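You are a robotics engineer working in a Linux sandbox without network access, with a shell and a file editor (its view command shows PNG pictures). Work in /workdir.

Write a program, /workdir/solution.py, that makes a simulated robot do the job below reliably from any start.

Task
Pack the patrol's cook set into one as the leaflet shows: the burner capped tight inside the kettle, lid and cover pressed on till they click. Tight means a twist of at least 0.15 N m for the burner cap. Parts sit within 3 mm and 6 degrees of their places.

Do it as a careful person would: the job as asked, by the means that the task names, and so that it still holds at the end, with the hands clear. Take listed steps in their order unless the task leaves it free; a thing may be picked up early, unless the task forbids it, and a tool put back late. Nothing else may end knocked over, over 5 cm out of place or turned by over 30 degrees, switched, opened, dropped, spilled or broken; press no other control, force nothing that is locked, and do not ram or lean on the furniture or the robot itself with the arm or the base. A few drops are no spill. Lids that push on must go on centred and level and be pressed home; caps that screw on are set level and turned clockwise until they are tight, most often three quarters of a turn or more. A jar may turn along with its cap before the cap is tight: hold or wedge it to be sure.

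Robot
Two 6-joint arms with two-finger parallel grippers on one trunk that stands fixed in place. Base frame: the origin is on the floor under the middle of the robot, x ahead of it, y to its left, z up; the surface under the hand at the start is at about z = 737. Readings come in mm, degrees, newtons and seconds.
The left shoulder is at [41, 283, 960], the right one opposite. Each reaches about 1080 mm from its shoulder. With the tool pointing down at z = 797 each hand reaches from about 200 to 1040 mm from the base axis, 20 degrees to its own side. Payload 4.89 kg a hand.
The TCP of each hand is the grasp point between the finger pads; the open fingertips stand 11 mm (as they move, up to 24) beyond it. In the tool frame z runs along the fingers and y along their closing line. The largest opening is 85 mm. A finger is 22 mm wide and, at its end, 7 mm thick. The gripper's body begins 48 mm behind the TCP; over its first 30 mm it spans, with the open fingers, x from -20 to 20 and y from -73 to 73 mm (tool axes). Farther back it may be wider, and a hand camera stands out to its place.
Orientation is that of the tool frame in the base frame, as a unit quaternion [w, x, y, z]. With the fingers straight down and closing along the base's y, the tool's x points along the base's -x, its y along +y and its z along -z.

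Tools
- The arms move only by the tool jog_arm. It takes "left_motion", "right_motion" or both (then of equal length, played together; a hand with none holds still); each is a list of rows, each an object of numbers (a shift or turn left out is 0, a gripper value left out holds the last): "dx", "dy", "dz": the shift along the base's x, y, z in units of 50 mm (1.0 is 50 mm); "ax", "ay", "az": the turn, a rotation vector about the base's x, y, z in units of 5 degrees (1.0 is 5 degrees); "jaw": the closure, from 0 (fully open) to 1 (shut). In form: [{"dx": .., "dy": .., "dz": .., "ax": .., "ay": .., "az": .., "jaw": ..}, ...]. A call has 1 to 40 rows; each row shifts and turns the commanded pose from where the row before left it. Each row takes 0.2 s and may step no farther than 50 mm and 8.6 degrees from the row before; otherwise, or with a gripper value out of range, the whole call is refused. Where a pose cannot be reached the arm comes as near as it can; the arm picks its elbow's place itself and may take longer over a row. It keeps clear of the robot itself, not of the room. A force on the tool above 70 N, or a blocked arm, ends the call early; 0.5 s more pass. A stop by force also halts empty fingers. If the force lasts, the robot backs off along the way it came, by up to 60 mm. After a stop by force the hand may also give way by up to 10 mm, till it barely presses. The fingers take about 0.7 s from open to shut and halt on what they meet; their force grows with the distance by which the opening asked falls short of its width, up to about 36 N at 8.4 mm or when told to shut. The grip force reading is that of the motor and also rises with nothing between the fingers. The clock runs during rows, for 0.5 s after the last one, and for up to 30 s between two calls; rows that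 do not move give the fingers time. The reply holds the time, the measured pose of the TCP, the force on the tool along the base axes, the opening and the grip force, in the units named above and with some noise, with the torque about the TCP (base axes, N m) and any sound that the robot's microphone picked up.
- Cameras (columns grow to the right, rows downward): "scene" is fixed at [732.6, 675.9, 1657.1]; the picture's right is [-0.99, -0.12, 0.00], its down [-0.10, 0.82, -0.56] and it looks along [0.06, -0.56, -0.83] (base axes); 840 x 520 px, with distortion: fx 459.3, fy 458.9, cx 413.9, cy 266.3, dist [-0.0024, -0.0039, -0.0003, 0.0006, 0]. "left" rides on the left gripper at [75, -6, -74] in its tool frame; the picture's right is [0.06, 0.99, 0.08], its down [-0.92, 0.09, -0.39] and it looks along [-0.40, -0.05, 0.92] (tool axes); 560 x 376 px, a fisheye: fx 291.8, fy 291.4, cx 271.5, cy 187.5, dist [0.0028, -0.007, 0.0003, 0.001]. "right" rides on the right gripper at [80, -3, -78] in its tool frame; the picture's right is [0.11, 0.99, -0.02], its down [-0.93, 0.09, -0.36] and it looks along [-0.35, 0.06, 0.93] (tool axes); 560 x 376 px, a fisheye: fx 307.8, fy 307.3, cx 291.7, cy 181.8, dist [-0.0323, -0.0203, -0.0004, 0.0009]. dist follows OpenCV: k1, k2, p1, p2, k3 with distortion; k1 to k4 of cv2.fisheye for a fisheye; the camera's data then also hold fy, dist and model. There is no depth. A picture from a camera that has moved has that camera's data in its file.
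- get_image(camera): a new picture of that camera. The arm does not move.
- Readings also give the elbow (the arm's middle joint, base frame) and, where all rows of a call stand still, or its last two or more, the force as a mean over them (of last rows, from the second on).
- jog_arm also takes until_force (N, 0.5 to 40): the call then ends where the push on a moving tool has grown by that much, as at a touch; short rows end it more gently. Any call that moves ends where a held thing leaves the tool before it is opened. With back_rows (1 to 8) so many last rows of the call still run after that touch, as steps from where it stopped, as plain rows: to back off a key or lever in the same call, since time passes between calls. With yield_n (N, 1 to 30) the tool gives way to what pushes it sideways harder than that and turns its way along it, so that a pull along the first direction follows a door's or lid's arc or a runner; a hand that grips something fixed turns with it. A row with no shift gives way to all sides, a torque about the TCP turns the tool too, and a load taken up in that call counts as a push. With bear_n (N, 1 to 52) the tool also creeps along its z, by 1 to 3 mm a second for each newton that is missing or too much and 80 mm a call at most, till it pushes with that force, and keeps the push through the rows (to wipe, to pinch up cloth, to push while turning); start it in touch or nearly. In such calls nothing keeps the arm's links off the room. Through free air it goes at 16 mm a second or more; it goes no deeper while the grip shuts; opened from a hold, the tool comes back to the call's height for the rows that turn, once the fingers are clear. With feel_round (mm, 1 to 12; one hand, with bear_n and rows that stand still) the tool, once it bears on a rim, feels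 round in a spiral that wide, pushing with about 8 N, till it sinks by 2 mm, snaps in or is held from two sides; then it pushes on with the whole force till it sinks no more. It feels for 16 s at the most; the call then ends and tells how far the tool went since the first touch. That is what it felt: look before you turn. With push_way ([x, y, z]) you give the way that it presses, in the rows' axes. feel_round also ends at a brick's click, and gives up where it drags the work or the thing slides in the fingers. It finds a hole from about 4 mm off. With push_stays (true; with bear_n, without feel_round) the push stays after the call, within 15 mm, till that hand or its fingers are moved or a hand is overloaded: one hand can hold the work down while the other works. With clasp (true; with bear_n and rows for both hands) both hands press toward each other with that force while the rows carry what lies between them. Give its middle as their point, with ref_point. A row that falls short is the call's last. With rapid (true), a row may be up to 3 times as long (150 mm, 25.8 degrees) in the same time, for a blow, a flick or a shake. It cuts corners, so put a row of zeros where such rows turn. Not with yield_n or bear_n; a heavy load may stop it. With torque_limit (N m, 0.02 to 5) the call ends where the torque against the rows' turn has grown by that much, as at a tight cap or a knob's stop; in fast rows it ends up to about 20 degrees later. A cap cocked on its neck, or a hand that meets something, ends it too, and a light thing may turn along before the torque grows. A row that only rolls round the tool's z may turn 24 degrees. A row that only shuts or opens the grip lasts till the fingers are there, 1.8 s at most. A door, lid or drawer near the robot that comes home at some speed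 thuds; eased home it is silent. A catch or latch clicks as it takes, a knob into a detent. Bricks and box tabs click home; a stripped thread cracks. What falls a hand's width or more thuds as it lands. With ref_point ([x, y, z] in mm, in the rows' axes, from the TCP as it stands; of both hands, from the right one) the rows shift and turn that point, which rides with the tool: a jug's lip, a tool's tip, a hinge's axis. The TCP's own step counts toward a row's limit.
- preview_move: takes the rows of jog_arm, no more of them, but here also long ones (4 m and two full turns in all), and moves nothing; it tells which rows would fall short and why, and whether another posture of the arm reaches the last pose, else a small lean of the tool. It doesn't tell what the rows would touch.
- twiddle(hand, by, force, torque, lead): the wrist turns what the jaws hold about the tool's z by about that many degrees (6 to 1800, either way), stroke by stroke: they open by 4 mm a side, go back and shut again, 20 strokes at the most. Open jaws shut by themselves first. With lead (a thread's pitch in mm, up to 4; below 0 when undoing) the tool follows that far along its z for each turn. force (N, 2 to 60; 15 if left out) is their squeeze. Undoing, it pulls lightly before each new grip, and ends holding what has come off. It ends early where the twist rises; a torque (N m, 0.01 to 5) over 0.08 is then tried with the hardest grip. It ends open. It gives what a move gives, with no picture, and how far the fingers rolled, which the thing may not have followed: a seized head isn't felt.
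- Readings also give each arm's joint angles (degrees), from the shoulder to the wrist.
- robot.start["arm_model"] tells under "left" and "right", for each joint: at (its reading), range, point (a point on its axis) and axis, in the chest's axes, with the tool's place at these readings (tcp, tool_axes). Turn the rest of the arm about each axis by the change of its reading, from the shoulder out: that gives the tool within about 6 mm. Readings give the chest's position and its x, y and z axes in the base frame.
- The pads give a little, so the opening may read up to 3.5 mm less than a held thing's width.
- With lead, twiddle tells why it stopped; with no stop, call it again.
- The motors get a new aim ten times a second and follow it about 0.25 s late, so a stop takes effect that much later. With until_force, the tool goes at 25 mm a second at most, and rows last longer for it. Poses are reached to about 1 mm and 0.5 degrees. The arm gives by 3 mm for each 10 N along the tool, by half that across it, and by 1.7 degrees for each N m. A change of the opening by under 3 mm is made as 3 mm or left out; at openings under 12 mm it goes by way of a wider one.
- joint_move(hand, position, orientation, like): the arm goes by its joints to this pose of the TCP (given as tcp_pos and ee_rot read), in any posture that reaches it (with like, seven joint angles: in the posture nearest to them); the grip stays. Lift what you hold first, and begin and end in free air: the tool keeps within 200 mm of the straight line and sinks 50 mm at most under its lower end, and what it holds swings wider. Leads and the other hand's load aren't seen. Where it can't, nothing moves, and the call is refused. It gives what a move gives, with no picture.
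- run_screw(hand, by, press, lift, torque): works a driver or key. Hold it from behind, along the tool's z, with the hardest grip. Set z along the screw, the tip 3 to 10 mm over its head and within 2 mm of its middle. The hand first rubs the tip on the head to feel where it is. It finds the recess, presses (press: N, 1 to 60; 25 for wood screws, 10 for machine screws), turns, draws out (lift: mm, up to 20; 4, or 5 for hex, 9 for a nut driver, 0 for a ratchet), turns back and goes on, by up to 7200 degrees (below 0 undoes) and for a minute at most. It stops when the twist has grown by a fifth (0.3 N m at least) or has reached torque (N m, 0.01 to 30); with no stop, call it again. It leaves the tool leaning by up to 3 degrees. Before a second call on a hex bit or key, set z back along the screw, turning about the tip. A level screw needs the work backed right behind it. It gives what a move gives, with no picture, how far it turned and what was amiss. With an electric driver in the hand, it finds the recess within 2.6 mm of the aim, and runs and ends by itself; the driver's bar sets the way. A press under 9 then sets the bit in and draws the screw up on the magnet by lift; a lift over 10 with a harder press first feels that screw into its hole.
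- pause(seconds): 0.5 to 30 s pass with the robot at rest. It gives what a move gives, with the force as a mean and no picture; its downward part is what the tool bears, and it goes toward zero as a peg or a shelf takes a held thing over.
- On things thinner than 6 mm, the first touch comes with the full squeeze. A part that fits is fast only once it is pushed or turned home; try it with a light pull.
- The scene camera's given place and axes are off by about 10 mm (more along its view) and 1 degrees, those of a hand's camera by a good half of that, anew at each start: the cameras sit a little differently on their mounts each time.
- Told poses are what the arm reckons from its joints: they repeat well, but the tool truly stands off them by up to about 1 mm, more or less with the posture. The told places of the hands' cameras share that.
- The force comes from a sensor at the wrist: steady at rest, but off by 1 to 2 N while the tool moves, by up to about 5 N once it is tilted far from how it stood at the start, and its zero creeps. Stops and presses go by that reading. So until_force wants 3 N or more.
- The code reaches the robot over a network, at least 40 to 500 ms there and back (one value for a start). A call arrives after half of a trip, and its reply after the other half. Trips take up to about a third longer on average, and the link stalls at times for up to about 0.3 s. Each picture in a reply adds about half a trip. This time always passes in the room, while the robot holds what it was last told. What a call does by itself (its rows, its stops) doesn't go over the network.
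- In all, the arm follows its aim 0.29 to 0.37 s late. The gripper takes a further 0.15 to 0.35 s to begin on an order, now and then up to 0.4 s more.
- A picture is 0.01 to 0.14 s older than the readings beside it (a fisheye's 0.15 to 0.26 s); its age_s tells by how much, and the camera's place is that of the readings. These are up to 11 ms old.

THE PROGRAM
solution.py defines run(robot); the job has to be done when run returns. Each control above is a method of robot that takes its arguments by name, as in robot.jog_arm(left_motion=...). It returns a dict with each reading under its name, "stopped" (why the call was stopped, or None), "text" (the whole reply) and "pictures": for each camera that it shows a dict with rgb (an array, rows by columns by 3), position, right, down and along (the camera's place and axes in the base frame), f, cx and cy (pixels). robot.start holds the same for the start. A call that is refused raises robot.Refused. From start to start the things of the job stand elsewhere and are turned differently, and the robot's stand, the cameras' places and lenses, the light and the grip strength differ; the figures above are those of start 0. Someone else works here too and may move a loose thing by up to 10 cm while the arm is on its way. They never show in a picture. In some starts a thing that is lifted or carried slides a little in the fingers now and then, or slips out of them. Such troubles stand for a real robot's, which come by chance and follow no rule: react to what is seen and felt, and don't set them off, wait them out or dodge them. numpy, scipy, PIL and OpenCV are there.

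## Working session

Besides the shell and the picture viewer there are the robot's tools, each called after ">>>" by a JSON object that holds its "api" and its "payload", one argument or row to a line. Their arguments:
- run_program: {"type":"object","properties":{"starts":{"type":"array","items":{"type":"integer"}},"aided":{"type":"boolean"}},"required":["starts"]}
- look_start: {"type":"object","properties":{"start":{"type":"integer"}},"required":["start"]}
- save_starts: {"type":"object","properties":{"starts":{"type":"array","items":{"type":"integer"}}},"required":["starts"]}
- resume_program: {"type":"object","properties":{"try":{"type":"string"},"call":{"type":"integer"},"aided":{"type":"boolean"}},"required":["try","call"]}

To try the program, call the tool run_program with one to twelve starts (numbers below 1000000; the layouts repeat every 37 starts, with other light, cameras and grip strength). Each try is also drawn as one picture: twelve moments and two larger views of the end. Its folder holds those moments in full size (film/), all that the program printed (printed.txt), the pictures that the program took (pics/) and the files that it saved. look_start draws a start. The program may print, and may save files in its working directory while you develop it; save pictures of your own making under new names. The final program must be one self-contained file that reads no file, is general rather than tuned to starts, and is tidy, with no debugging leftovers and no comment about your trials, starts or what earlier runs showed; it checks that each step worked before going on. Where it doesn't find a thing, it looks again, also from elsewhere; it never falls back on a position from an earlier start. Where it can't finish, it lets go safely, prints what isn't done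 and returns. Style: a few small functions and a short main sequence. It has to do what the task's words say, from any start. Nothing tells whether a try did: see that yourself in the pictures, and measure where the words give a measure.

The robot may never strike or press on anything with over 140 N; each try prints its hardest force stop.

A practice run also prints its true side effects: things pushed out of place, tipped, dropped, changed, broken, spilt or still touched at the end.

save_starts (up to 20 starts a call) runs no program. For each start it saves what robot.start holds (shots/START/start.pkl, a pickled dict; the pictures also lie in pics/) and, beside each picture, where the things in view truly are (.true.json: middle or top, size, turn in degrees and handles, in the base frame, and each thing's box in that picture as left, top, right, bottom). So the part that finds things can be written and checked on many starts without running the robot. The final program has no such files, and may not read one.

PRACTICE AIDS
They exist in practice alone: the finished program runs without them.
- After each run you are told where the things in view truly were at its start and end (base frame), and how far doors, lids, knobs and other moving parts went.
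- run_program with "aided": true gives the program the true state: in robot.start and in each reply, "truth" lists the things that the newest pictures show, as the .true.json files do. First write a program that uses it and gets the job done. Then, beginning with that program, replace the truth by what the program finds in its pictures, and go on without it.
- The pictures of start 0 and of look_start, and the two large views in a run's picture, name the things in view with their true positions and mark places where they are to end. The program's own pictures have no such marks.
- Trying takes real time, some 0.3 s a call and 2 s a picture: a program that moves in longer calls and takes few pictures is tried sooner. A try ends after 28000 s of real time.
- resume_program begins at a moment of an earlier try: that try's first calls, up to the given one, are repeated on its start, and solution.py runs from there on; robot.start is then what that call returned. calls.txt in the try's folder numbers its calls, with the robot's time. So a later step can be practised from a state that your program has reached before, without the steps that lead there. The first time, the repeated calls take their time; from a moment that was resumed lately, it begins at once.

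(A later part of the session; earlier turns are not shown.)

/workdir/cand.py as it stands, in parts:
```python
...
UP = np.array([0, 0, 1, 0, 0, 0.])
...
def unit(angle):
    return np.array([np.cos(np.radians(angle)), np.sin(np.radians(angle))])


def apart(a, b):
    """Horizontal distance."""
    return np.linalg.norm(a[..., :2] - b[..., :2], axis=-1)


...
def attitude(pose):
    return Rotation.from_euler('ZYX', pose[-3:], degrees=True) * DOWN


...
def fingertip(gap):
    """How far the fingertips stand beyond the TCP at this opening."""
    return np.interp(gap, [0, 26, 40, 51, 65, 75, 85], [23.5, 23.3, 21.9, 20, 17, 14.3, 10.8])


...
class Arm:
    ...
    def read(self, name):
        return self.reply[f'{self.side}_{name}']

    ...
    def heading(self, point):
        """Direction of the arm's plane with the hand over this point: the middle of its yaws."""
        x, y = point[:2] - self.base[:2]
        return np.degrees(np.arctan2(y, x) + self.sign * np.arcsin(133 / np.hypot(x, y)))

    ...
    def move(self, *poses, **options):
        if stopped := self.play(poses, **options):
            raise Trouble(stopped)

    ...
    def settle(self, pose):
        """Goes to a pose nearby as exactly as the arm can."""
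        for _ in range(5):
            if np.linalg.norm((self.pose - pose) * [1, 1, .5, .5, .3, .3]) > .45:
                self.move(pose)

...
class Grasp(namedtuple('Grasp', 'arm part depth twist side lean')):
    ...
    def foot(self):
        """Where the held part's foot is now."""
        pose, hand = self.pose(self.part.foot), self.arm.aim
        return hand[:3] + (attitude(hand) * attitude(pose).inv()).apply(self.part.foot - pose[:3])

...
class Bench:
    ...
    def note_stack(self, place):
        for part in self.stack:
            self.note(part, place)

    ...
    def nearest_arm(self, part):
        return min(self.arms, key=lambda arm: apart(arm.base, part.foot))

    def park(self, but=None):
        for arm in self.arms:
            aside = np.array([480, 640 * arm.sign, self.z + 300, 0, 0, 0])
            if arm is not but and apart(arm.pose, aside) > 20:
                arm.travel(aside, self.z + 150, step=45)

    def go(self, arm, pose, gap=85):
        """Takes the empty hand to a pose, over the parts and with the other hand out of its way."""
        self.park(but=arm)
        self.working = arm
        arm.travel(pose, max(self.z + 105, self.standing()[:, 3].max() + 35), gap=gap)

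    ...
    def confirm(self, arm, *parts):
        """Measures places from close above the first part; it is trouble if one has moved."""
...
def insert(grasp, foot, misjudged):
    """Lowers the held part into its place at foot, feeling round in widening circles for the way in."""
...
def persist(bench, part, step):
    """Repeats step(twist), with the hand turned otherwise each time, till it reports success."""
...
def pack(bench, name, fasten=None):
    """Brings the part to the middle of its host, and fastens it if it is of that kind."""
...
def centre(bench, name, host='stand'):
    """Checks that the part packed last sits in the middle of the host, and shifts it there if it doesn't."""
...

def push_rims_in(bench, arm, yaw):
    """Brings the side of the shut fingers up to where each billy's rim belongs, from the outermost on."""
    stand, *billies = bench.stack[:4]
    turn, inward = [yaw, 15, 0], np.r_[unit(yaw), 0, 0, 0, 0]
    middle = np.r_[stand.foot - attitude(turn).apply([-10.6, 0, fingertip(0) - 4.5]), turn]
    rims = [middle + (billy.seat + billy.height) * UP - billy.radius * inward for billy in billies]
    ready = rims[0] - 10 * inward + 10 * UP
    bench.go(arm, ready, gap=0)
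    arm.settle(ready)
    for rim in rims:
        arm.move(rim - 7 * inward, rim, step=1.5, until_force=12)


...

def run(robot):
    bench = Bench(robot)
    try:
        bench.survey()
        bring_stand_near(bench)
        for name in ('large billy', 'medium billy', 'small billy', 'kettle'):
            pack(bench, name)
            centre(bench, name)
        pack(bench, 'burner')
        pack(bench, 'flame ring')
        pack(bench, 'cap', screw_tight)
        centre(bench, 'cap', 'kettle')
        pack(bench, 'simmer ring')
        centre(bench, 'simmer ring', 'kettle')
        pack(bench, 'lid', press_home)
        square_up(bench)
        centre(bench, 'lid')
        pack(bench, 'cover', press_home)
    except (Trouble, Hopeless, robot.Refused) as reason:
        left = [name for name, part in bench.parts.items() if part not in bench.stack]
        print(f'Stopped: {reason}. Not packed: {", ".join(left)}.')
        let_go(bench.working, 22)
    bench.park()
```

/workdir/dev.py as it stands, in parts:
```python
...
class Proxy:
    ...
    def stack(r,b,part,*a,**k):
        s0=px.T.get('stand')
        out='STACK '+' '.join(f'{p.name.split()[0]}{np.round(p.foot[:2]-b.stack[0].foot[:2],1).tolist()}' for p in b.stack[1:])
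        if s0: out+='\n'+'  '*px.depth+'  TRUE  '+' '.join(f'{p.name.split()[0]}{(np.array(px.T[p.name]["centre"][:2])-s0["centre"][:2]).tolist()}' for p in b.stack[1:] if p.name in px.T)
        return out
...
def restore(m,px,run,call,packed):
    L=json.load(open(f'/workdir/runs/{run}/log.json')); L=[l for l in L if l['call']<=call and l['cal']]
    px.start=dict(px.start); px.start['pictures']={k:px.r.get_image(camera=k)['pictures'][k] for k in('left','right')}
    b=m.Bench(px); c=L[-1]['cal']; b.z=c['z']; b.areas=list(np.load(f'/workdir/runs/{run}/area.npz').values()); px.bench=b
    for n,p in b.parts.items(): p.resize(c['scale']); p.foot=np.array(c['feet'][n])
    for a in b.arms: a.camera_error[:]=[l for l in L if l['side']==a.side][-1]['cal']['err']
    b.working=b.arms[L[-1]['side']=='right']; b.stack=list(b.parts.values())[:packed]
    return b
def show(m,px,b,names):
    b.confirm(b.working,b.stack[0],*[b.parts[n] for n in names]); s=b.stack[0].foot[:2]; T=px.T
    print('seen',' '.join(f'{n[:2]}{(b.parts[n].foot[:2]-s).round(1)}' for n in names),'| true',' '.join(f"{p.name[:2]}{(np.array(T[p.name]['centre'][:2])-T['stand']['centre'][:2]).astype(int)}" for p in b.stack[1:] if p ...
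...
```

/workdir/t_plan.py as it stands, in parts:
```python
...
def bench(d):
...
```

```bash
cd /workdir && sed -n 80,140p dev.py; cat exp/cfg.json
```

```text
    return m,px
def run(robot,path='/workdir/main.py',body=None):
    m,px=attach(robot,path); t=time.process_time()
    try: (body or (lambda m,px: m.run(px)))(m,px)
    except BaseException:
        px.log(traceback.format_exc()); print(traceback.format_exc()[-900:])
    json.dump(px.pics,open('log.json','w')); json.dump(px.moves,open('moves.json','w'))
    print(f'END calls {px.n} pictures {len(px.pics)} time {px.t:.0f} cpu {time.process_time()-t:.0f}')
def restore(m,px,run,call,packed):
    L=json.load(open(f'/workdir/runs/{run}/log.json')); L=[l for l in L if l['call']<=call and l['cal']]
    px.start=dict(px.start); px.start['pictures']={k:px.r.get_image(camera=k)['pictures'][k] for k in('left','right')}
    b=m.Bench(px); c=L[-1]['cal']; b.z=c['z']; b.areas=list(np.load(f'/workdir/runs/{run}/area.npz').values()); px.bench=b
    for n,p in b.parts.items(): p.resize(c['scale']); p.foot=np.array(c['feet'][n])
    for a in b.arms: a.camera_error[:]=[l for l in L if l['side']==a.side][-1]['cal']['err']
    b.working=b.arms[L[-1]['side']=='right']; b.stack=list(b.parts.values())[:packed]
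    return b
def show(m,px,b,names):
    b.confirm(b.working,b.stack[0],*[b.parts[n] for n in names]); s=b.stack[0].foot[:2]; T=px.T
    print('seen',' '.join(f'{n[:2]}{(b.parts[n].foot[:2]-s).round(1)}' for n in names),'| true',' '.join(f"{p.name[:2]}{(np.array(T[p.name]['centre'][:2])-T['stand']['centre'][:2]).astype(int)}" for p in b.stack[1:] if p.name in T),"stand",s.round(1))
def rebuild(m,px,run,packed,at):
    import glob,os
    from ds import pic
    F=sorted((f for f in glob.glob(f'/workdir/runs/{run}/pics/*.png') if not os.path.basename(f).startswith('000_')),key=lambda f:int(os.path.basename(f).split('_')[0]))
    px.start=dict(px.start); px.start['pictures']={k:px.r.get_image(camera=k)['pictures'][k] for k in('left','right')}
    b=m.Bench(px); V=lambda f: m.View(pic(f),b.arms['right' in os.path.basename(f)].camera_error)
    views=[V(f) for f in F[:12]]; P=b.parts; parts=list(P.values()); dis=[P[n] for n in('stand','cover','lid','simmer ring','flame ring')]
    b.find(views,dis,slack=4); b.calibrate(views,dis,10,(8,8,6,6,4,4,3,2,2)); b.find(views,parts); b.outline_areas(views)
    keep={p:p.foot.copy() for p in parts}
    for p in parts[:packed]: p.foot=np.r_[at,b.z+p.seat]
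    for a in b.arms:
        if a.pose[2]<b.z+140: a.move(a.aim+m.UP*(b.z+140-a.pose[2]))
    b.z=np.mean([b.touch_table(a) for a in b.arms])
    for p in parts: p.foot=keep[p]
    b.calibrate(views+[V(f) for f in F[12:22]],parts,.01,(10,8,6,4,3,2,2,1.5,1.5,1,1))
    for p in parts[:packed]: p.foot=np.r_[at,b.z+p.seat]
    b.stack=parts[:packed]; px.bench=b
    return b
{"slides":{"medium billy":[5],"burner":[8,-7,-3],"flame ring":[-7,3],"cap":[8,-4,2],"simmer ring":[-8,3],"lid":[-5,2.5],"cover":[-8,5,-2.7]}}
```

```bash
cd /workdir && python3 - <<'E'
s=open('cand.py').read()
a=s.index('def push_rims_in'); b=s.index('def run(robot)')
s=s[:a]+'''def push_rims_in(bench, arm, place, yaw):
    """Brings the side of the shut fingers up to where each billy's rim belongs, from the outermost on."""
    turn, inward = [yaw, 15, 0], np.r_[unit(yaw), 0, 0, 0, 0]
    middle = np.r_[place - attitude(turn).apply([-10.5, 0, fingertip(0) - 4.5]), turn]
    rims = [middle + (billy.seat + billy.height) * UP - billy.radius * inward for billy in bench.stack[1:4]]
    ready = rims[0] - 10 * inward + 10 * UP
    bench.go(arm, ready, gap=0)
    arm.settle(ready)
    for rim in rims:
        arm.move(rim - 7 * inward, rim, step=1.5, until_force=12)


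def square_up(bench):
    """Centres the billies again, from four sides: turning and pressing on their contents shifts them."""
    def step(twist):
        arm = bench.nearest_arm(stand)
        bench.confirm(arm, stand)
        for yaw in arm.heading(stand.foot) + twist / 4 + np.arange(-135, 136, 90):
            push_rims_in(bench, arm, stand.foot + correction, yaw)
        bench.note_stack(stand.foot[:2])
        bench.confirm(arm, stand, innermost)
        correction[:2] = np.clip(stand.foot - innermost.foot, -1.5, 1.5)[:2]
        return apart(stand.foot, innermost.foot) < next(allowances)

    stand, innermost = bench.parts['stand'], bench.parts['small billy']
    correction, allowances = np.zeros(3), iter(np.linspace(1.6, 2.8, 10))
    persist(bench, innermost, step)


'''+s[b:]
open('cand.py','w').write(s)
E
cat > exp/sq3.py <<'E'
import sys,json
sys.path.insert(0,'/workdir')
import dev, numpy as np
def body(m,px):
    b=dev.restore(m,px,'059_start207',757,10)
    m.square_up(b); dev.show(m,px,b,['large billy','small billy'])
    m.centre(b,'lid'); dev.show(m,px,b,['large billy','small billy','lid'])
    m.pack(b,'cover',m.press_home); b.park()
def run(robot): dev.run(robot,'/workdir/cand.py',body=body)
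E
cp exp/sq3.py solution.py
```

```text
(no output)
```

>>> {"api": "resume_program", "payload": {
  "try": "059_start207",
  "call": 757,
  "aided": true
}}

```text
start 207: the program ran to its end; ended at 1957 s after 109 calls; force stops 0; side effects: none; picture: runs/060_start207/film.png
truly, at the start (base frame, mm): cooker stand middle [823.0, 118.0, 769.0], turned 12.0 degrees; large billy middle [926.0, -139.0, 771.0], turned -69.0 degrees; medium billy middle [777.0, -297.0, 773.0], turned 124.0 degrees; small billy middle [717.0, -121.0, 775.0], turned 77.0 degrees; camp kettle middle [783.0, 349.0, 775.0], turned 165.0 degrees; spirit burner middle [550.0, 345.0, 757.0], turned 23.0 degrees; flame ring middle [499.0, 442.0, 754.0], turned 35.0 degrees; simmer ring middle [624.0, 376.0, 752.0], turned -68.0 degrees; burner cap middle [658.0, 63.0, 755.0], turned 166.0 degrees; camp kettle lid middle [686.0, 535.0, 756.0], turned -23.0 degrees; cooker cover middle [619.0, 218.0, 782.0], turned 104.0 degrees
truly, at the end (base frame, mm): cooker stand middle [786.0, 47.0, 769.0], turned 4.0 degrees; large billy middle [786.0, 48.0, 775.0], turned -53.0 degrees; cooker cover middle [786.0, 47.0, 825.0], turned 93.0 degrees
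seen la[-0.5  0.5] sm[-0.4  1.3] | true la[0 1] me[0 2] sm[0 2] ke[-1  1] bu[0 0] fl[ 2 -2] ca[0 0] si[0 1] li[-1  1] stand [786.8  47. ]
seen la[-0.5  0.6] sm[-0.4  1.3] li[-0.7  0.5] | true la[0 1] me[0 2] sm[0 2] ke[-1  1] bu[0 0] fl[ 2 -2] ca[0 0] si[0 1] li[-1  1] stand [786.8  47.1]
END calls 107 pictures 16 time 1957 cpu 1
```

```bash
cd /workdir && cp main.py solution.py; grep -E "locate|push_rims_in\(" runs/060_start207/trace.txt | cut -c1-160 | head -50
```

```text
      > locate(<stand [786.7, 47.3, 745.5]>, 12)
      < locate [[786.85, 46.99],0.74] ERR [0.9, -0.0] tilt 0 z [745.0, 793.0]
    > push_rims_in(left, [786.85, 46.99, 745.5], -152.80)
    > push_rims_in(left, [786.85, 46.99, 745.5], -62.80)
    > push_rims_in(left, [786.85, 46.99, 745.5], 27.20)
    > push_rims_in(left, [786.85, 46.99, 745.5], 117.20)
      > locate(<stand [786.9, 47.0, 745.5]>, 12)
      < locate [[786.95, 47.23],0.77] ERR [0.9, 0.2] tilt 0 z [745.0, 793.0]
      > locate(<small billy [786.9, 47.2, 757.1]>, 8)
      < locate [[788.26, 46.25],0.72] ERR [1.3, 0.3] tilt 0 z [756.0, 816.0]
      > locate(<stand [786.9, 47.2, 745.5]>, 12)
      < locate [[786.75, 47.07],0.75] ERR [0.8, 0.1] tilt 0 z [745.0, 793.0]
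    > push_rims_in(left, [785.44, 48.05, 745.5], -142.79)
    > push_rims_in(left, [785.44, 48.05, 745.5], -52.79)
    > push_rims_in(left, [785.44, 48.05, 745.5], 37.21)
    > push_rims_in(left, [785.44, 48.05, 745.5], 127.21)
      > locate(<stand [786.8, 47.1, 745.5]>, 12)
      < locate [[786.81, 47.11],0.76] ERR [0.8, 0.1] tilt 0 z [745.0, 793.0]
      > locate(<small billy [786.8, 47.1, 757.1]>, 8)
      < locate [[786.44, 48.34],0.75] ERR [0.4, -0.7] tilt 0 z [756.0, 816.0]
  > locate(<stand [786.8, 47.1, 745.5]>, 12)
  < locate [[786.76, 47.03],0.75] ERR [0.8, 0.0] tilt 0 z [745.0, 793.0]
  > locate(<large billy [786.8, 47.0, 749.4]>, 8)
  < locate [[786.23, 47.55],0.54] ERR [0.2, -0.4] tilt 0 z [749.0, 801.0]
  > locate(<small billy [785.9, 48.8, 757.1]>, 8)
  < locate [[786.41, 48.29],0.75] ERR [0.4, -0.7] tilt 0 z [756.0, 816.0]
      > locate(<stand [786.8, 47.0, 745.5]>, 12)
      < locate [[786.79, 47.03],0.75] ERR [0.8, 0.0] tilt 0 z [745.0, 793.0]
      > locate(<lid [786.4, 48.3, 815.9]>, 8)
      < locate [[786.06, 47.53],0.81] ERR [1.1, -0.5] tilt 0 z [814.0, 837.0]
  > locate(<stand [786.8, 47.0, 745.5]>, 12)
  < locate [[786.79, 47.05],0.74] ERR [0.8, 0.1] tilt 0 z [745.0, 793.0]
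  > locate(<large billy [786.3, 47.6, 749.4]>, 8)
  < locate [[786.27, 47.64],0.52] ERR [0.3, -0.4] tilt 0 z [749.0, 801.0]
  > locate(<small billy [786.5, 48.4, 757.1]>, 8)
  < locate [[786.41, 48.31],0.70] ERR [0.4, -0.7] tilt 0 z [756.0, 816.0]
  > locate(<lid [786.0, 47.6, 815.9]>, 8)
  < locate [[786.06, 47.54],0.81] ERR [1.1, -0.5] tilt 0 z [814.0, 837.0]
      > locate(<cover [619.9, 218.1, 745.5]>, 8)
      < locate [[620.2, 217.5],0.65] ERR [1.2, -0.5] tilt 0 z [745.0, 820.0]
      > locate(<stand [786.8, 47.1, 745.5]>, 12)
      < locate [[786.95, 47.2],0.75] ERR [0.9, 0.2] tilt 0 z [745.0, 793.0]
      > locate(<cover [619.9, 218.1, 745.5]>, 8)
      < locate [[619.91, 217.67],0.68] ERR [0.9, -0.3] tilt 0 z [745.0, 820.0]
        > locate(<cover [619.9, 217.7, 745.5]>, 12)
        < locate [[619.86, 218.17],0.62] ERR [0.9, 0.2] tilt 0 z [745.0, 820.0]
          > locate(<cover [786.9, 47.2, 789.0]>, 8)
          < locate [[787.27, 47.13],0.68] ERR [0.3, 0.1] tilt 0 z [788.0, 863.0]
      > locate(<cover [787.3, 47.1, 788.6]>, 8)
      < locate [[786.82, 46.97],0.70] ERR [0.8, -0.0] tilt 0 z [787.0, 862.0]
```

```bash
cd /workdir && python3 - <<'E'
s=open('cand.py').read()
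s=s.replace("correction[:2] = np.clip(stand.foot - innermost.foot, -1.5, 1.5)[:2]","correction[:2] = np.clip((stand.foot - innermost.foot)[:2] / 2, -1.2, 1.2)")
s=s.replace("np.linspace(1.6, 2.8, 10)","np.linspace(1.8, 2.8, 10)")
open('cand.py','w').write(s)
E
python3 -m pyflakes cand.py 2>/dev/null; python3 -c "import ast;ast.parse(open('cand.py').read())"; awk 'length>120' cand.py; cp cand.py exp/main_v9.py; cp cand.py solution.py
```

```text
(no output)
```

>>> {"api": "run_program", "payload": {
  "starts": [208,209,210,211,212,213,214,215,216,217,218,219]
}}

```text
start 208: the program ran to its end; ended at 1184 s after 587 calls; force stops 0; side effects: none; picture: runs/061_start208/film.png
truly, at the start (base frame, mm): cooker stand middle [785.0, -247.0, 770.0], turned -95.0 degrees; large billy middle [666.0, -31.0, 772.0], turned 168.0 degrees; medium billy middle [578.0, -551.0, 774.0], turned -104.0 degrees; small billy middle [626.0, -392.0, 776.0], turned -108.0 degrees; camp kettle middle [806.0, -466.0, 776.0], turned 55.0 degrees; spirit burner middle [637.0, -249.0, 758.0], turned 20.0 degrees; flame ring middle [734.0, 77.0, 754.0], turned 77.0 degrees; simmer ring middle [575.0, -201.0, 752.0], turned -172.0 degrees; burner cap middle [708.0, 167.0, 756.0], turned 138.0 degrees; camp kettle lid middle [924.0, 124.0, 757.0], turned 3.0 degrees; cooker cover middle [852.0, -18.0, 784.0], turned -87.0 degrees
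truly, at the end (base frame, mm): cooker stand middle [650.0, -107.0, 770.0], turned -81.0 degrees; large billy middle [651.0, -109.0, 776.0], turned 165.0 degrees; medium billy middle [651.0, -108.0, 782.0], turned -61.0 degrees; small billy middle [651.0, -106.0, 788.0], turned -81.0 degrees; camp kettle middle [650.0, -108.0, 792.0], turned 84.0 degrees; camp kettle lid middle [650.0, -108.0, 828.0], turned -20.0 degrees; cooker cover middle [650.0, -107.0, 827.0], turned -85.0 degrees
stand: the cover was not where it had been; trying again

start 209: the program ran to its end; ended at 1194 s after 559 calls; force stops 0; side effects: none; picture: runs/061_start209/film.png
truly, at the start (base frame, mm): cooker stand middle [831.0, -174.0, 770.0], turned 78.0 degrees; large billy middle [703.0, -355.0, 772.0], turned -91.0 degrees; medium billy middle [863.0, -400.0, 774.0], turned 68.0 degrees; small billy middle [679.0, -9.0, 776.0], turned -105.0 degrees; camp kettle middle [643.0, -618.0, 776.0], turned 178.0 degrees; spirit burner middle [760.0, 291.0, 758.0], turned -86.0 degrees; flame ring middle [727.0, 172.0, 754.0], turned -51.0 degrees; simmer ring middle [638.0, -154.0, 752.0], turned 29.0 degrees; burner cap middle [741.0, 386.0, 755.0], turned 134.0 degrees; camp kettle lid middle [923.0, 283.0, 757.0], turned -33.0 degrees; cooker cover middle [852.0, 61.0, 783.0], turned -91.0 degrees
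truly, at the end (base frame, mm): cooker stand middle [661.0, -169.0, 770.0], turned 80.0 degrees; large billy middle [661.0, -168.0, 776.0], turned -74.0 degrees; cooker cover middle [661.0, -169.0, 825.0], turned -110.0 degrees

start 210: the program ran to its end; ended at 1286 s after 573 calls; force stops 0; side effects: none; picture: runs/061_start210/film.png
truly, at the start (base frame, mm): cooker stand middle [847.0, -17.0, 754.0], turned -97.0 degrees; large billy middle [889.0, -250.0, 755.0], turned -90.0 degrees; medium billy middle [708.0, -244.0, 757.0], turned -131.0 degrees; small billy middle [720.0, 156.0, 759.0], turned 19.0 degrees; camp kettle middle [747.0, -507.0, 759.0], turned 99.0 degrees; spirit burner middle [874.0, 441.0, 742.0], turned -117.0 degrees; flame ring middle [790.0, 251.0, 739.0], turned 35.0 degrees; simmer ring middle [701.0, 265.0, 737.0], turned -58.0 degrees; burner cap middle [669.0, -57.0, 740.0], turned 81.0 degrees; camp kettle lid middle [978.0, 364.0, 741.0], turned -98.0 degrees; cooker cover middle [934.0, 194.0, 766.0], turned -76.0 degrees
truly, at the end (base frame, mm): cooker stand middle [795.0, -5.0, 754.0], turned -95.0 degrees; large billy middle [795.0, -6.0, 759.0], turned -72.0 degrees; cooker cover middle [795.0, -5.0, 807.0], turned -91.0 degrees
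kettle: the fingers met something; trying again

start 211: the program ran to its end; ended at 644 s after 263 calls; force stops 0; side effects: none; picture: runs/061_start211/film.png
truly, at the start (base frame, mm): cooker stand middle [901.0, -235.0, 762.0], turned -81.0 degrees; large billy middle [740.0, -51.0, 764.0], turned -101.0 degrees; medium billy middle [868.0, -473.0, 766.0], turned -87.0 degrees; small billy middle [1001.0, -42.0, 767.0], turned 67.0 degrees; camp kettle middle [717.0, -435.0, 767.0], turned 31.0 degrees; spirit burner middle [764.0, -322.0, 750.0], turned 170.0 degrees; flame ring middle [761.0, 176.0, 746.0], turned 1.0 degrees; simmer ring middle [856.0, 116.0, 744.0], turned 109.0 degrees; burner cap middle [745.0, -244.0, 747.0], turned 174.0 degrees; camp kettle lid middle [949.0, 222.0, 749.0], turned 140.0 degrees; cooker cover middle [678.0, -682.0, 775.0], turned -95.0 degrees
truly, at the end (base frame, mm): cooker stand middle [757.0, -5.0, 762.0], turned -62.0 degrees; large billy middle [756.0, -5.0, 767.0], turned -98.0 degrees; medium billy middle [757.0, -5.0, 773.0], turned -54.0 degrees; small billy middle [1075.0, -34.0, 767.0], turned 68.0 degrees; camp kettle middle [717.0, -435.0, 767.0], turned 31.0 degrees; spirit burner middle [764.0, -322.0, 750.0], turned 170.0 degrees; flame ring middle [761.0, 176.0, 746.0], turned 1.0 degrees; simmer ring middle [856.0, 116.0, 744.0], turned 109.0 degrees; burner cap middle [745.0, -244.0, 747.0], turned 174.0 degrees; camp kettle lid middle [949.0, 222.0, 749.0], turned 140.0 degrees; cooker cover middle [678.0, -682.0, 775.0], turned -95.0 degrees
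small billy: it has moved; trying again
small billy: the small billy was not where it had been; trying again
small billy: no hand can get at the small billy; trying again
small billy: no hand can get at the small billy; trying again
small billy: no hand can get at the small billy; trying again
small billy: no hand can get at the small billy; trying again
small billy: no hand can get at the small billy; trying again
small billy: no hand can get at the small billy; trying again
small billy: no hand can get at the small billy; trying again
small billy: no hand can get at the small billy; trying again
Stopped: the small billy would not go to its place. Not packed: small billy, kettle, burner, flame ring, cap, simmer ring, lid, cover.

start 212: the program ran to its end; ended at 1236 s after 583 calls; force stops 0; side effects: none; picture: runs/061_start212/film.png
truly, at the start (base frame, mm): cooker stand middle [807.0, -33.0, 767.0], turned -76.0 degrees; large billy middle [850.0, 177.0, 769.0], turned 173.0 degrees; medium billy middle [885.0, -283.0, 771.0], turned -168.0 degrees; small billy middle [669.0, -433.0, 773.0], turned 173.0 degrees; camp kettle middle [677.0, -221.0, 773.0], turned -2.0 degrees; spirit burner middle [661.0, 447.0, 756.0], turned -143.0 degrees; flame ring middle [679.0, -62.0, 752.0], turned -132.0 degrees; simmer ring middle [607.0, -76.0, 750.0], turned -110.0 degrees; burner cap middle [675.0, 342.0, 753.0], turned 79.0 degrees; camp kettle lid middle [958.0, 348.0, 754.0], turned 180.0 degrees; cooker cover middle [670.0, 188.0, 780.0], turned -94.0 degrees
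truly, at the end (base frame, mm): cooker stand middle [802.0, -11.0, 767.0], turned -75.0 degrees; large billy middle [803.0, -12.0, 773.0], turned 159.0 degrees; cooker cover middle [802.0, -11.0, 822.0], turned -106.0 degrees
stand: it has moved; trying again
stand: the stand was not where it had been; trying again

start 213: the program ran to its end; ended at 1009 s after 471 calls; force stops 0; side effects: none; picture: runs/061_start213/film.png
truly, at the start (base frame, mm): cooker stand middle [784.0, 28.0, 761.0], turned -84.0 degrees; large billy middle [974.0, -241.0, 763.0], turned 96.0 degrees; medium billy middle [690.0, 224.0, 765.0], turned 104.0 degrees; small billy middle [762.0, -190.0, 767.0], turned -14.0 degrees; camp kettle middle [873.0, 279.0, 767.0], turned -159.0 degrees; spirit burner middle [706.0, 381.0, 750.0], turned 5.0 degrees; flame ring middle [645.0, -27.0, 746.0], turned -105.0 degrees; simmer ring middle [743.0, 476.0, 744.0], turned 116.0 degrees; burner cap middle [638.0, 96.0, 747.0], turned 146.0 degrees; camp kettle lid middle [918.0, 485.0, 748.0], turned 128.0 degrees; cooker cover middle [766.0, -421.0, 775.0], turned -107.0 degrees
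truly, at the end (base frame, mm): cooker stand middle [784.0, 28.0, 761.0], turned -84.0 degrees; large billy middle [784.0, 28.0, 767.0], turned 116.0 degrees; medium billy middle [784.0, 28.0, 773.0], turned 89.0 degrees; small billy middle [784.0, 29.0, 779.0], turned 0.0 degrees; camp kettle middle [784.0, 28.0, 782.0], turned -179.0 degrees; camp kettle lid middle [784.0, 28.0, 818.0], turned 96.0 degrees; cooker cover middle [784.0, 28.0, 817.0], turned -73.0 degrees

start 214: the program ran to its end; ended at 1035 s after 501 calls; force stops 0; side effects: none; picture: runs/061_start214/film.png
truly, at the start (base frame, mm): cooker stand middle [888.0, 60.0, 760.0], turned 163.0 degrees; large billy middle [712.0, -350.0, 762.0], turned -72.0 degrees; medium billy middle [915.0, -349.0, 764.0], turned 75.0 degrees; small billy middle [848.0, -109.0, 766.0], turned -82.0 degrees; camp kettle middle [683.0, 237.0, 766.0], turned -72.0 degrees; spirit burner middle [650.0, 347.0, 748.0], turned -179.0 degrees; flame ring middle [723.0, 384.0, 744.0], turned 119.0 degrees; simmer ring middle [638.0, 590.0, 742.0], turned 139.0 degrees; burner cap middle [713.0, 65.0, 746.0], turned -107.0 degrees; camp kettle lid middle [925.0, 534.0, 747.0], turned 6.0 degrees; cooker cover middle [898.0, 325.0, 774.0], turned -103.0 degrees
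truly, at the end (base frame, mm): cooker stand middle [737.0, 40.0, 760.0], turned 161.0 degrees; large billy middle [739.0, 39.0, 766.0], turned -41.0 degrees; cooker cover middle [737.0, 40.0, 817.0], turned -125.0 degrees

start 215: the program ran to its end; ended at 1167 s after 586 calls; force stops 0; side effects: none; picture: runs/061_start215/film.png
truly, at the start (base frame, mm): cooker stand middle [805.0, -104.0, 761.0], turned -99.0 degrees; large billy middle [895.0, 75.0, 763.0], turned 159.0 degrees; medium billy middle [761.0, -289.0, 765.0], turned 2.0 degrees; small billy middle [583.0, -305.0, 767.0], turned -103.0 degrees; camp kettle middle [690.0, -492.0, 767.0], turned 82.0 degrees; spirit burner middle [771.0, 397.0, 750.0], turned 56.0 degrees; flame ring middle [924.0, 209.0, 746.0], turned -129.0 degrees; simmer ring middle [643.0, -126.0, 744.0], turned -119.0 degrees; burner cap middle [694.0, 15.0, 747.0], turned 174.0 degrees; camp kettle lid middle [904.0, 314.0, 748.0], turned -8.0 degrees; cooker cover middle [698.0, 143.0, 775.0], turned -109.0 degrees; cook set leaflet middle [1063.0, -273.0, 873.0], turned -99.0 degrees
truly, at the end (base frame, mm): cooker stand middle [668.0, -124.0, 761.0], turned -100.0 degrees; large billy middle [669.0, -123.0, 767.0], turned 140.0 degrees; cooker cover middle [668.0, -124.0, 817.0], turned -129.0 degrees
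medium billy: the kettle was not where it had been; trying again

start 216: the program ran to its end; ended at 1167 s after 509 calls; force stops 0; side effects: none; picture: runs/061_start216/film.png
truly, at the start (base frame, mm): cooker stand middle [802.0, 46.0, 767.0], turned -94.0 degrees; large billy middle [676.0, -391.0, 769.0], turned -78.0 degrees; medium billy middle [822.0, -156.0, 771.0], turned 156.0 degrees; small billy middle [610.0, -154.0, 773.0], turned -170.0 degrees; camp kettle middle [590.0, 247.0, 773.0], turned 20.0 degrees; spirit burner middle [557.0, 397.0, 756.0], turned -69.0 degrees; flame ring middle [668.0, 576.0, 752.0], turned -101.0 degrees; simmer ring middle [539.0, 32.0, 751.0], turned -19.0 degrees; burner cap middle [683.0, 15.0, 754.0], turned 35.0 degrees; camp kettle lid middle [810.0, 393.0, 755.0], turned 93.0 degrees; cooker cover middle [755.0, 252.0, 780.0], turned -71.0 degrees
truly, at the end (base frame, mm): cooker stand middle [802.0, 19.0, 767.0], turned -97.0 degrees; large billy middle [801.0, 18.0, 773.0], turned -46.0 degrees; cooker cover middle [802.0, 19.0, 821.0], turned -88.0 degrees

start 217: the program ran to its end; ended at 1169 s after 576 calls; force stops 0; side effects: none; picture: runs/061_start217/film.png
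truly, at the start (base frame, mm): cooker stand middle [822.0, 63.0, 758.0], turned -177.0 degrees; large billy middle [806.0, -417.0, 760.0], turned -95.0 degrees; medium billy middle [786.0, -191.0, 761.0], turned -172.0 degrees; small billy middle [591.0, -170.0, 763.0], turned -67.0 degrees; camp kettle middle [588.0, 177.0, 763.0], turned 72.0 degrees; spirit burner middle [555.0, -2.0, 746.0], turned 78.0 degrees; flame ring middle [633.0, -2.0, 742.0], turned -19.0 degrees; simmer ring middle [617.0, 482.0, 740.0], turned 51.0 degrees; burner cap middle [608.0, 304.0, 743.0], turned 21.0 degrees; camp kettle lid middle [743.0, 444.0, 744.0], turned -104.0 degrees; cooker cover middle [776.0, 273.0, 771.0], turned -84.0 degrees
truly, at the end (base frame, mm): cooker stand middle [771.0, 4.0, 758.0], turned 177.0 degrees; large billy middle [772.0, 4.0, 763.0], turned -63.0 degrees; cooker cover middle [771.0, 4.0, 814.0], turned -104.0 degrees
kettle: the fingers met something; trying again

start 218: the program ran to its end; ended at 1134 s after 564 calls; force stops 0; side effects: none; picture: runs/061_start218/film.png
truly, at the start (base frame, mm): cooker stand middle [824.0, -61.0, 772.0], turned -115.0 degrees; large billy middle [624.0, -481.0, 774.0], turned -106.0 degrees; medium billy middle [714.0, 143.0, 776.0], turned -27.0 degrees; small billy middle [670.0, -279.0, 778.0], turned 10.0 degrees; camp kettle middle [862.0, -327.0, 778.0], turned 30.0 degrees; spirit burner middle [634.0, -34.0, 761.0], turned 133.0 degrees; flame ring middle [657.0, -101.0, 757.0], turned -140.0 degrees; simmer ring middle [695.0, 370.0, 755.0], turned 167.0 degrees; burner cap middle [729.0, 283.0, 758.0], turned -15.0 degrees; camp kettle lid middle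 [841.0, 361.0, 760.0], turned -33.0 degrees; cooker cover middle [883.0, 119.0, 785.0], turned -83.0 degrees
truly, at the end (base frame, mm): cooker stand middle [773.0, -42.0, 772.0], turned -113.0 degrees; large billy middle [773.0, -41.0, 778.0], turned -71.0 degrees; cooker cover middle [773.0, -42.0, 825.0], turned -92.0 degrees
large billy: stopped in row 10 (right hand): the held thing left the tool; the commanded pose is now the measured one; trying again
large billy: the large billy was not where it had been; trying again

start 219: the program ran to its end; ended at 1274 s after 572 calls; force stops 0; side effects: none; picture: runs/061_start219/film.png
truly, at the start (base frame, mm): cooker stand middle [816.0, 153.0, 764.0], turned -87.0 degrees; large billy middle [952.0, -80.0, 766.0], turned -66.0 degrees; medium billy middle [809.0, -263.0, 768.0], turned 82.0 degrees; small billy middle [720.0, -87.0, 770.0], turned -67.0 degrees; camp kettle middle [626.0, 316.0, 770.0], turned 84.0 degrees; spirit burner middle [524.0, 523.0, 753.0], turned -66.0 degrees; flame ring middle [959.0, 252.0, 750.0], turned -76.0 degrees; simmer ring middle [544.0, 433.0, 748.0], turned -161.0 degrees; burner cap middle [636.0, 96.0, 751.0], turned -110.0 degrees; camp kettle lid middle [647.0, 606.0, 752.0], turned 180.0 degrees; cooker cover middle [810.0, 435.0, 777.0], turned -75.0 degrees
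truly, at the end (base frame, mm): cooker stand middle [771.0, 70.0, 764.0], turned -94.0 degrees; large billy middle [771.0, 71.0, 770.0], turned -53.0 degrees; cooker cover middle [771.0, 70.0, 818.0], turned -98.0 degrees
simmer ring: stopped in row 18 (left hand): the held thing left the tool; the commanded pose is now the measured one; trying again
cover: it has slid in the fingers; trying again
```

View /workdir/runs/061_start211/film.png

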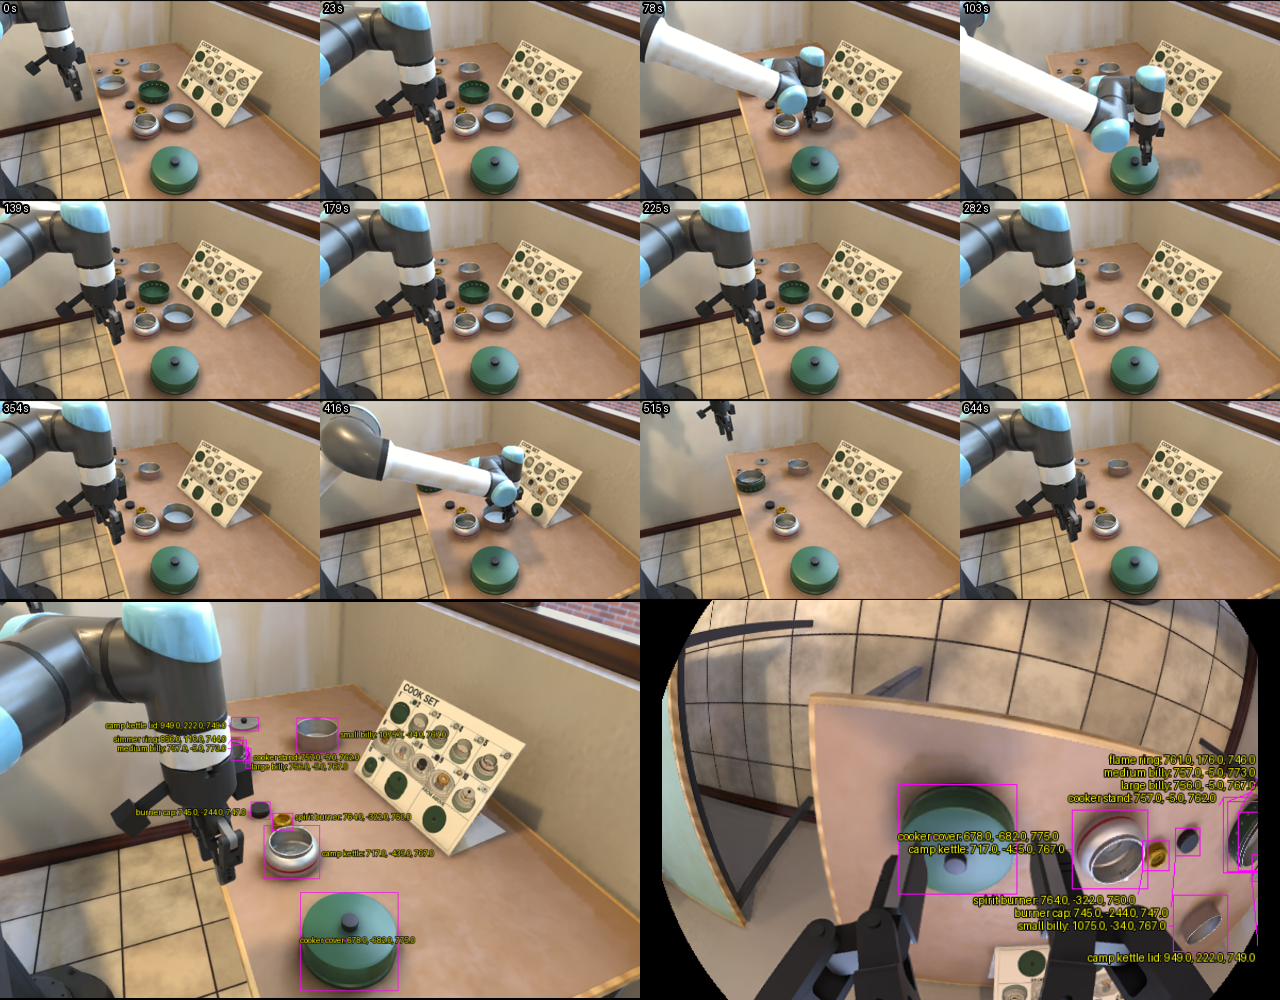

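```bash
cd /workdir && cp cand.py main.py; python3 audit.py 061_start208 061_start209 061_start210 061_start21[2-9]; cat t_moved.py; cat t_reach.py; cat t_plan.py
```

```text
061_start208 scale 1.026 cover-stand z should be 56.4 | large 2.0 small 1.5 lid 0.5 | simmer 0.6 (abs 0.9) cap 0.9 (abs 1.2) flame 0.4
061_start209 scale 1.002 cover-stand z should be 55.1 | large 0.4 small 0.9 lid 0.8 | simmer 0.7 (abs 0.6) cap 1.3 (abs 1.1) flame 1.7
061_start210 scale 0.964 cover-stand z should be 53.0 | large 0.7 small 0.2 lid 0.5 | simmer 0.9 (abs 1.4) cap 0.2 (abs 0.4) flame 0.9
061_start212 scale 0.985 cover-stand z should be 54.2 | large 1.0 small 0.6 lid 0.4 | simmer 0.6 (abs 0.3) cap 0.6 (abs 0.3) flame 0.2
061_start213 scale 0.999 cover-stand z should be 55.0 | large 0.0 small 0.6 lid 0.4 | simmer 0.6 (abs 0.9) cap 1.2 (abs 1.4) flame 0.2
061_start214 scale 1.026 cover-stand z should be 56.4 | large 1.4 small 1.4 lid 0.2 | simmer 0.7 (abs 0.6) cap 0.5 (abs 0.5) flame 0.8
061_start215 scale 1.002 cover-stand z should be 55.1 | large 0.5 small 1.5 lid 1.0 | simmer 1.0 (abs 2.0) cap 1.5 (abs 2.5) flame 0.7
061_start216 scale 0.968 cover-stand z should be 53.2 | large 0.9 small 1.1 lid 0.6 | simmer 0.7 (abs 1.1) cap 0.2 (abs 0.7) flame 1.3
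061_start217 scale 1.027 cover-stand z should be 56.5 | large 0.6 small 2.7 lid 0.6 | simmer 0.8 (abs 1.3) cap 0.4 (abs 0.5) flame 2.7
061_start218 scale 0.963 cover-stand z should be 53.0 | large 0.3 small 1.0 lid 0.7 | simmer 0.3 (abs 0.8) cap 0.4 (abs 1.1) flame 0.5
061_start219 scale 0.963 cover-stand z should be 52.9 | large 1.2 small 1.0 lid 0.7 | simmer 0.5 (abs 1.1) cap 0.7 (abs 1.4) flame 0.4
import sys,glob,json,re,numpy as np
for d in sorted(sum((glob.glob(f'runs/{a}*') for a in sys.argv[1:]),[])):
    try: L=json.load(open(d+'/log.json'))
    except Exception: continue
    last={}; handled=set(); out=[]
    for l in L:
        c=' '.join(l['ctx'])
        for n in l['seen']:
            if re.search(r'transfer\(Grasp\(\w+,<'+n,c) and 'grip(' not in c: handled.add(n)
        mm=re.search(r'transfer\(Grasp\(\w+,<([a-z ]+) \[',c)
        if mm and 'grip(' not in c: handled.add(mm[1])
        for n in l['seen']:
            p=np.array(l['truth'][n]['centre'][:2])
            if n in last and n not in handled and np.linalg.norm(p-last[n][0])>8:
                out.append(f"{n} by {np.linalg.norm(p-last[n][0]):.0f} between #{last[n][1]} and #{l['call']} in {[re.sub(r'[<(].*?<?([a-z]+)? ?([a-z]+)? .?\d.*',r' \1',x)[:22] for x in l['ctx'] if not x.startswith(('persist','close'))]}")
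            last[n]=(p,l['call'])
    print(d[5:],*out)
import pickle,numpy as np,main as m
class Rb: start=pickle.load(open('shots/0/start.pkl','rb'))
b=m.Bench(Rb)
for z in (727,747):
  for p in b.parts.values():
    out=[]
    for arm in b.arms:
        for lean in (0,18,42):
            ok=[d for d in range(300,1300,5) if any(m.Grasp(arm,p,p.depth,t,1,lean).reaches(np.r_[arm.base[:2]+d*m.unit(-20*arm.sign),z+95]) for t in range(-160,161,20) if not lean or abs(t)>120)]
            out.append((ok[0],ok[-1]))
    print(z,p.name,out)
import sys,json,glob,os,pickle,numpy as np,main as m
from ds import load,pic
def bench(d):
    L=load(d); cal={s:[x for x in L if x['cal'] and x['side']==s][-1]['cal'] for s in('left','right')}
    c=cal['left']
    class Rb: start=pickle.load(open('shots/0/start.pkl','rb'))
    b=m.Bench(Rb); b.z=c['z']
    for n,p in b.parts.items(): p.resize(c['scale']); p.foot=np.array(L[13]['cal']['feet'][n]); p.foot[2]=b.z
    f=f'exp/area_{d[-3:]}.npz'
    if not os.path.exists(f):
        V=[m.View(pic(l),np.array(cal[l['side']]['err'])) for l in L[:12]]; b.outline_areas(V); np.savez(f,*b.areas)
    b.areas=list(np.load(f).values()); return b
out=[]
def transfer(b,g,foot,drop=0):
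    p=g.part; lifted=np.r_[foot[:2],b.z+95]
    ok=any(g._replace(twist=t).reaches(lifted) for t in range(-160,161,10))
    if foot[2]<b.z+1: out.append(f'[{p.name} {g.arm.side[0]} lean{g.lean} by {m.apart(foot,p.foot):.0f} gap {b.room(foot[:2],but=[p]).min()-p.radius:.0f}]')
    if not ok: out.append(f'UNREACH {p.name}')
    p.foot=foot
m.transfer=transfer; m.Bench.confirm=m.Bench.check_way=lambda *a:None; m.sits_home=lambda b,p: b.nested(p); m.let_go=lambda *a:None
if __name__=='__main__':
  D={d[-3:]:d for d in sorted(sum((glob.glob(f'runs/{a}*') for a in sys.argv[1:]),[]))}
  for k,d in D.items():
    out.clear()
    try:
        b=bench(d); m.bring_stand_near(b)
        for n in list(b.parts)[1:]: m.pack(b,n)
    except Exception as e: out.append(f'EXC {e!r}')
    print(k,int(k)%37,*out,flush=True)
```

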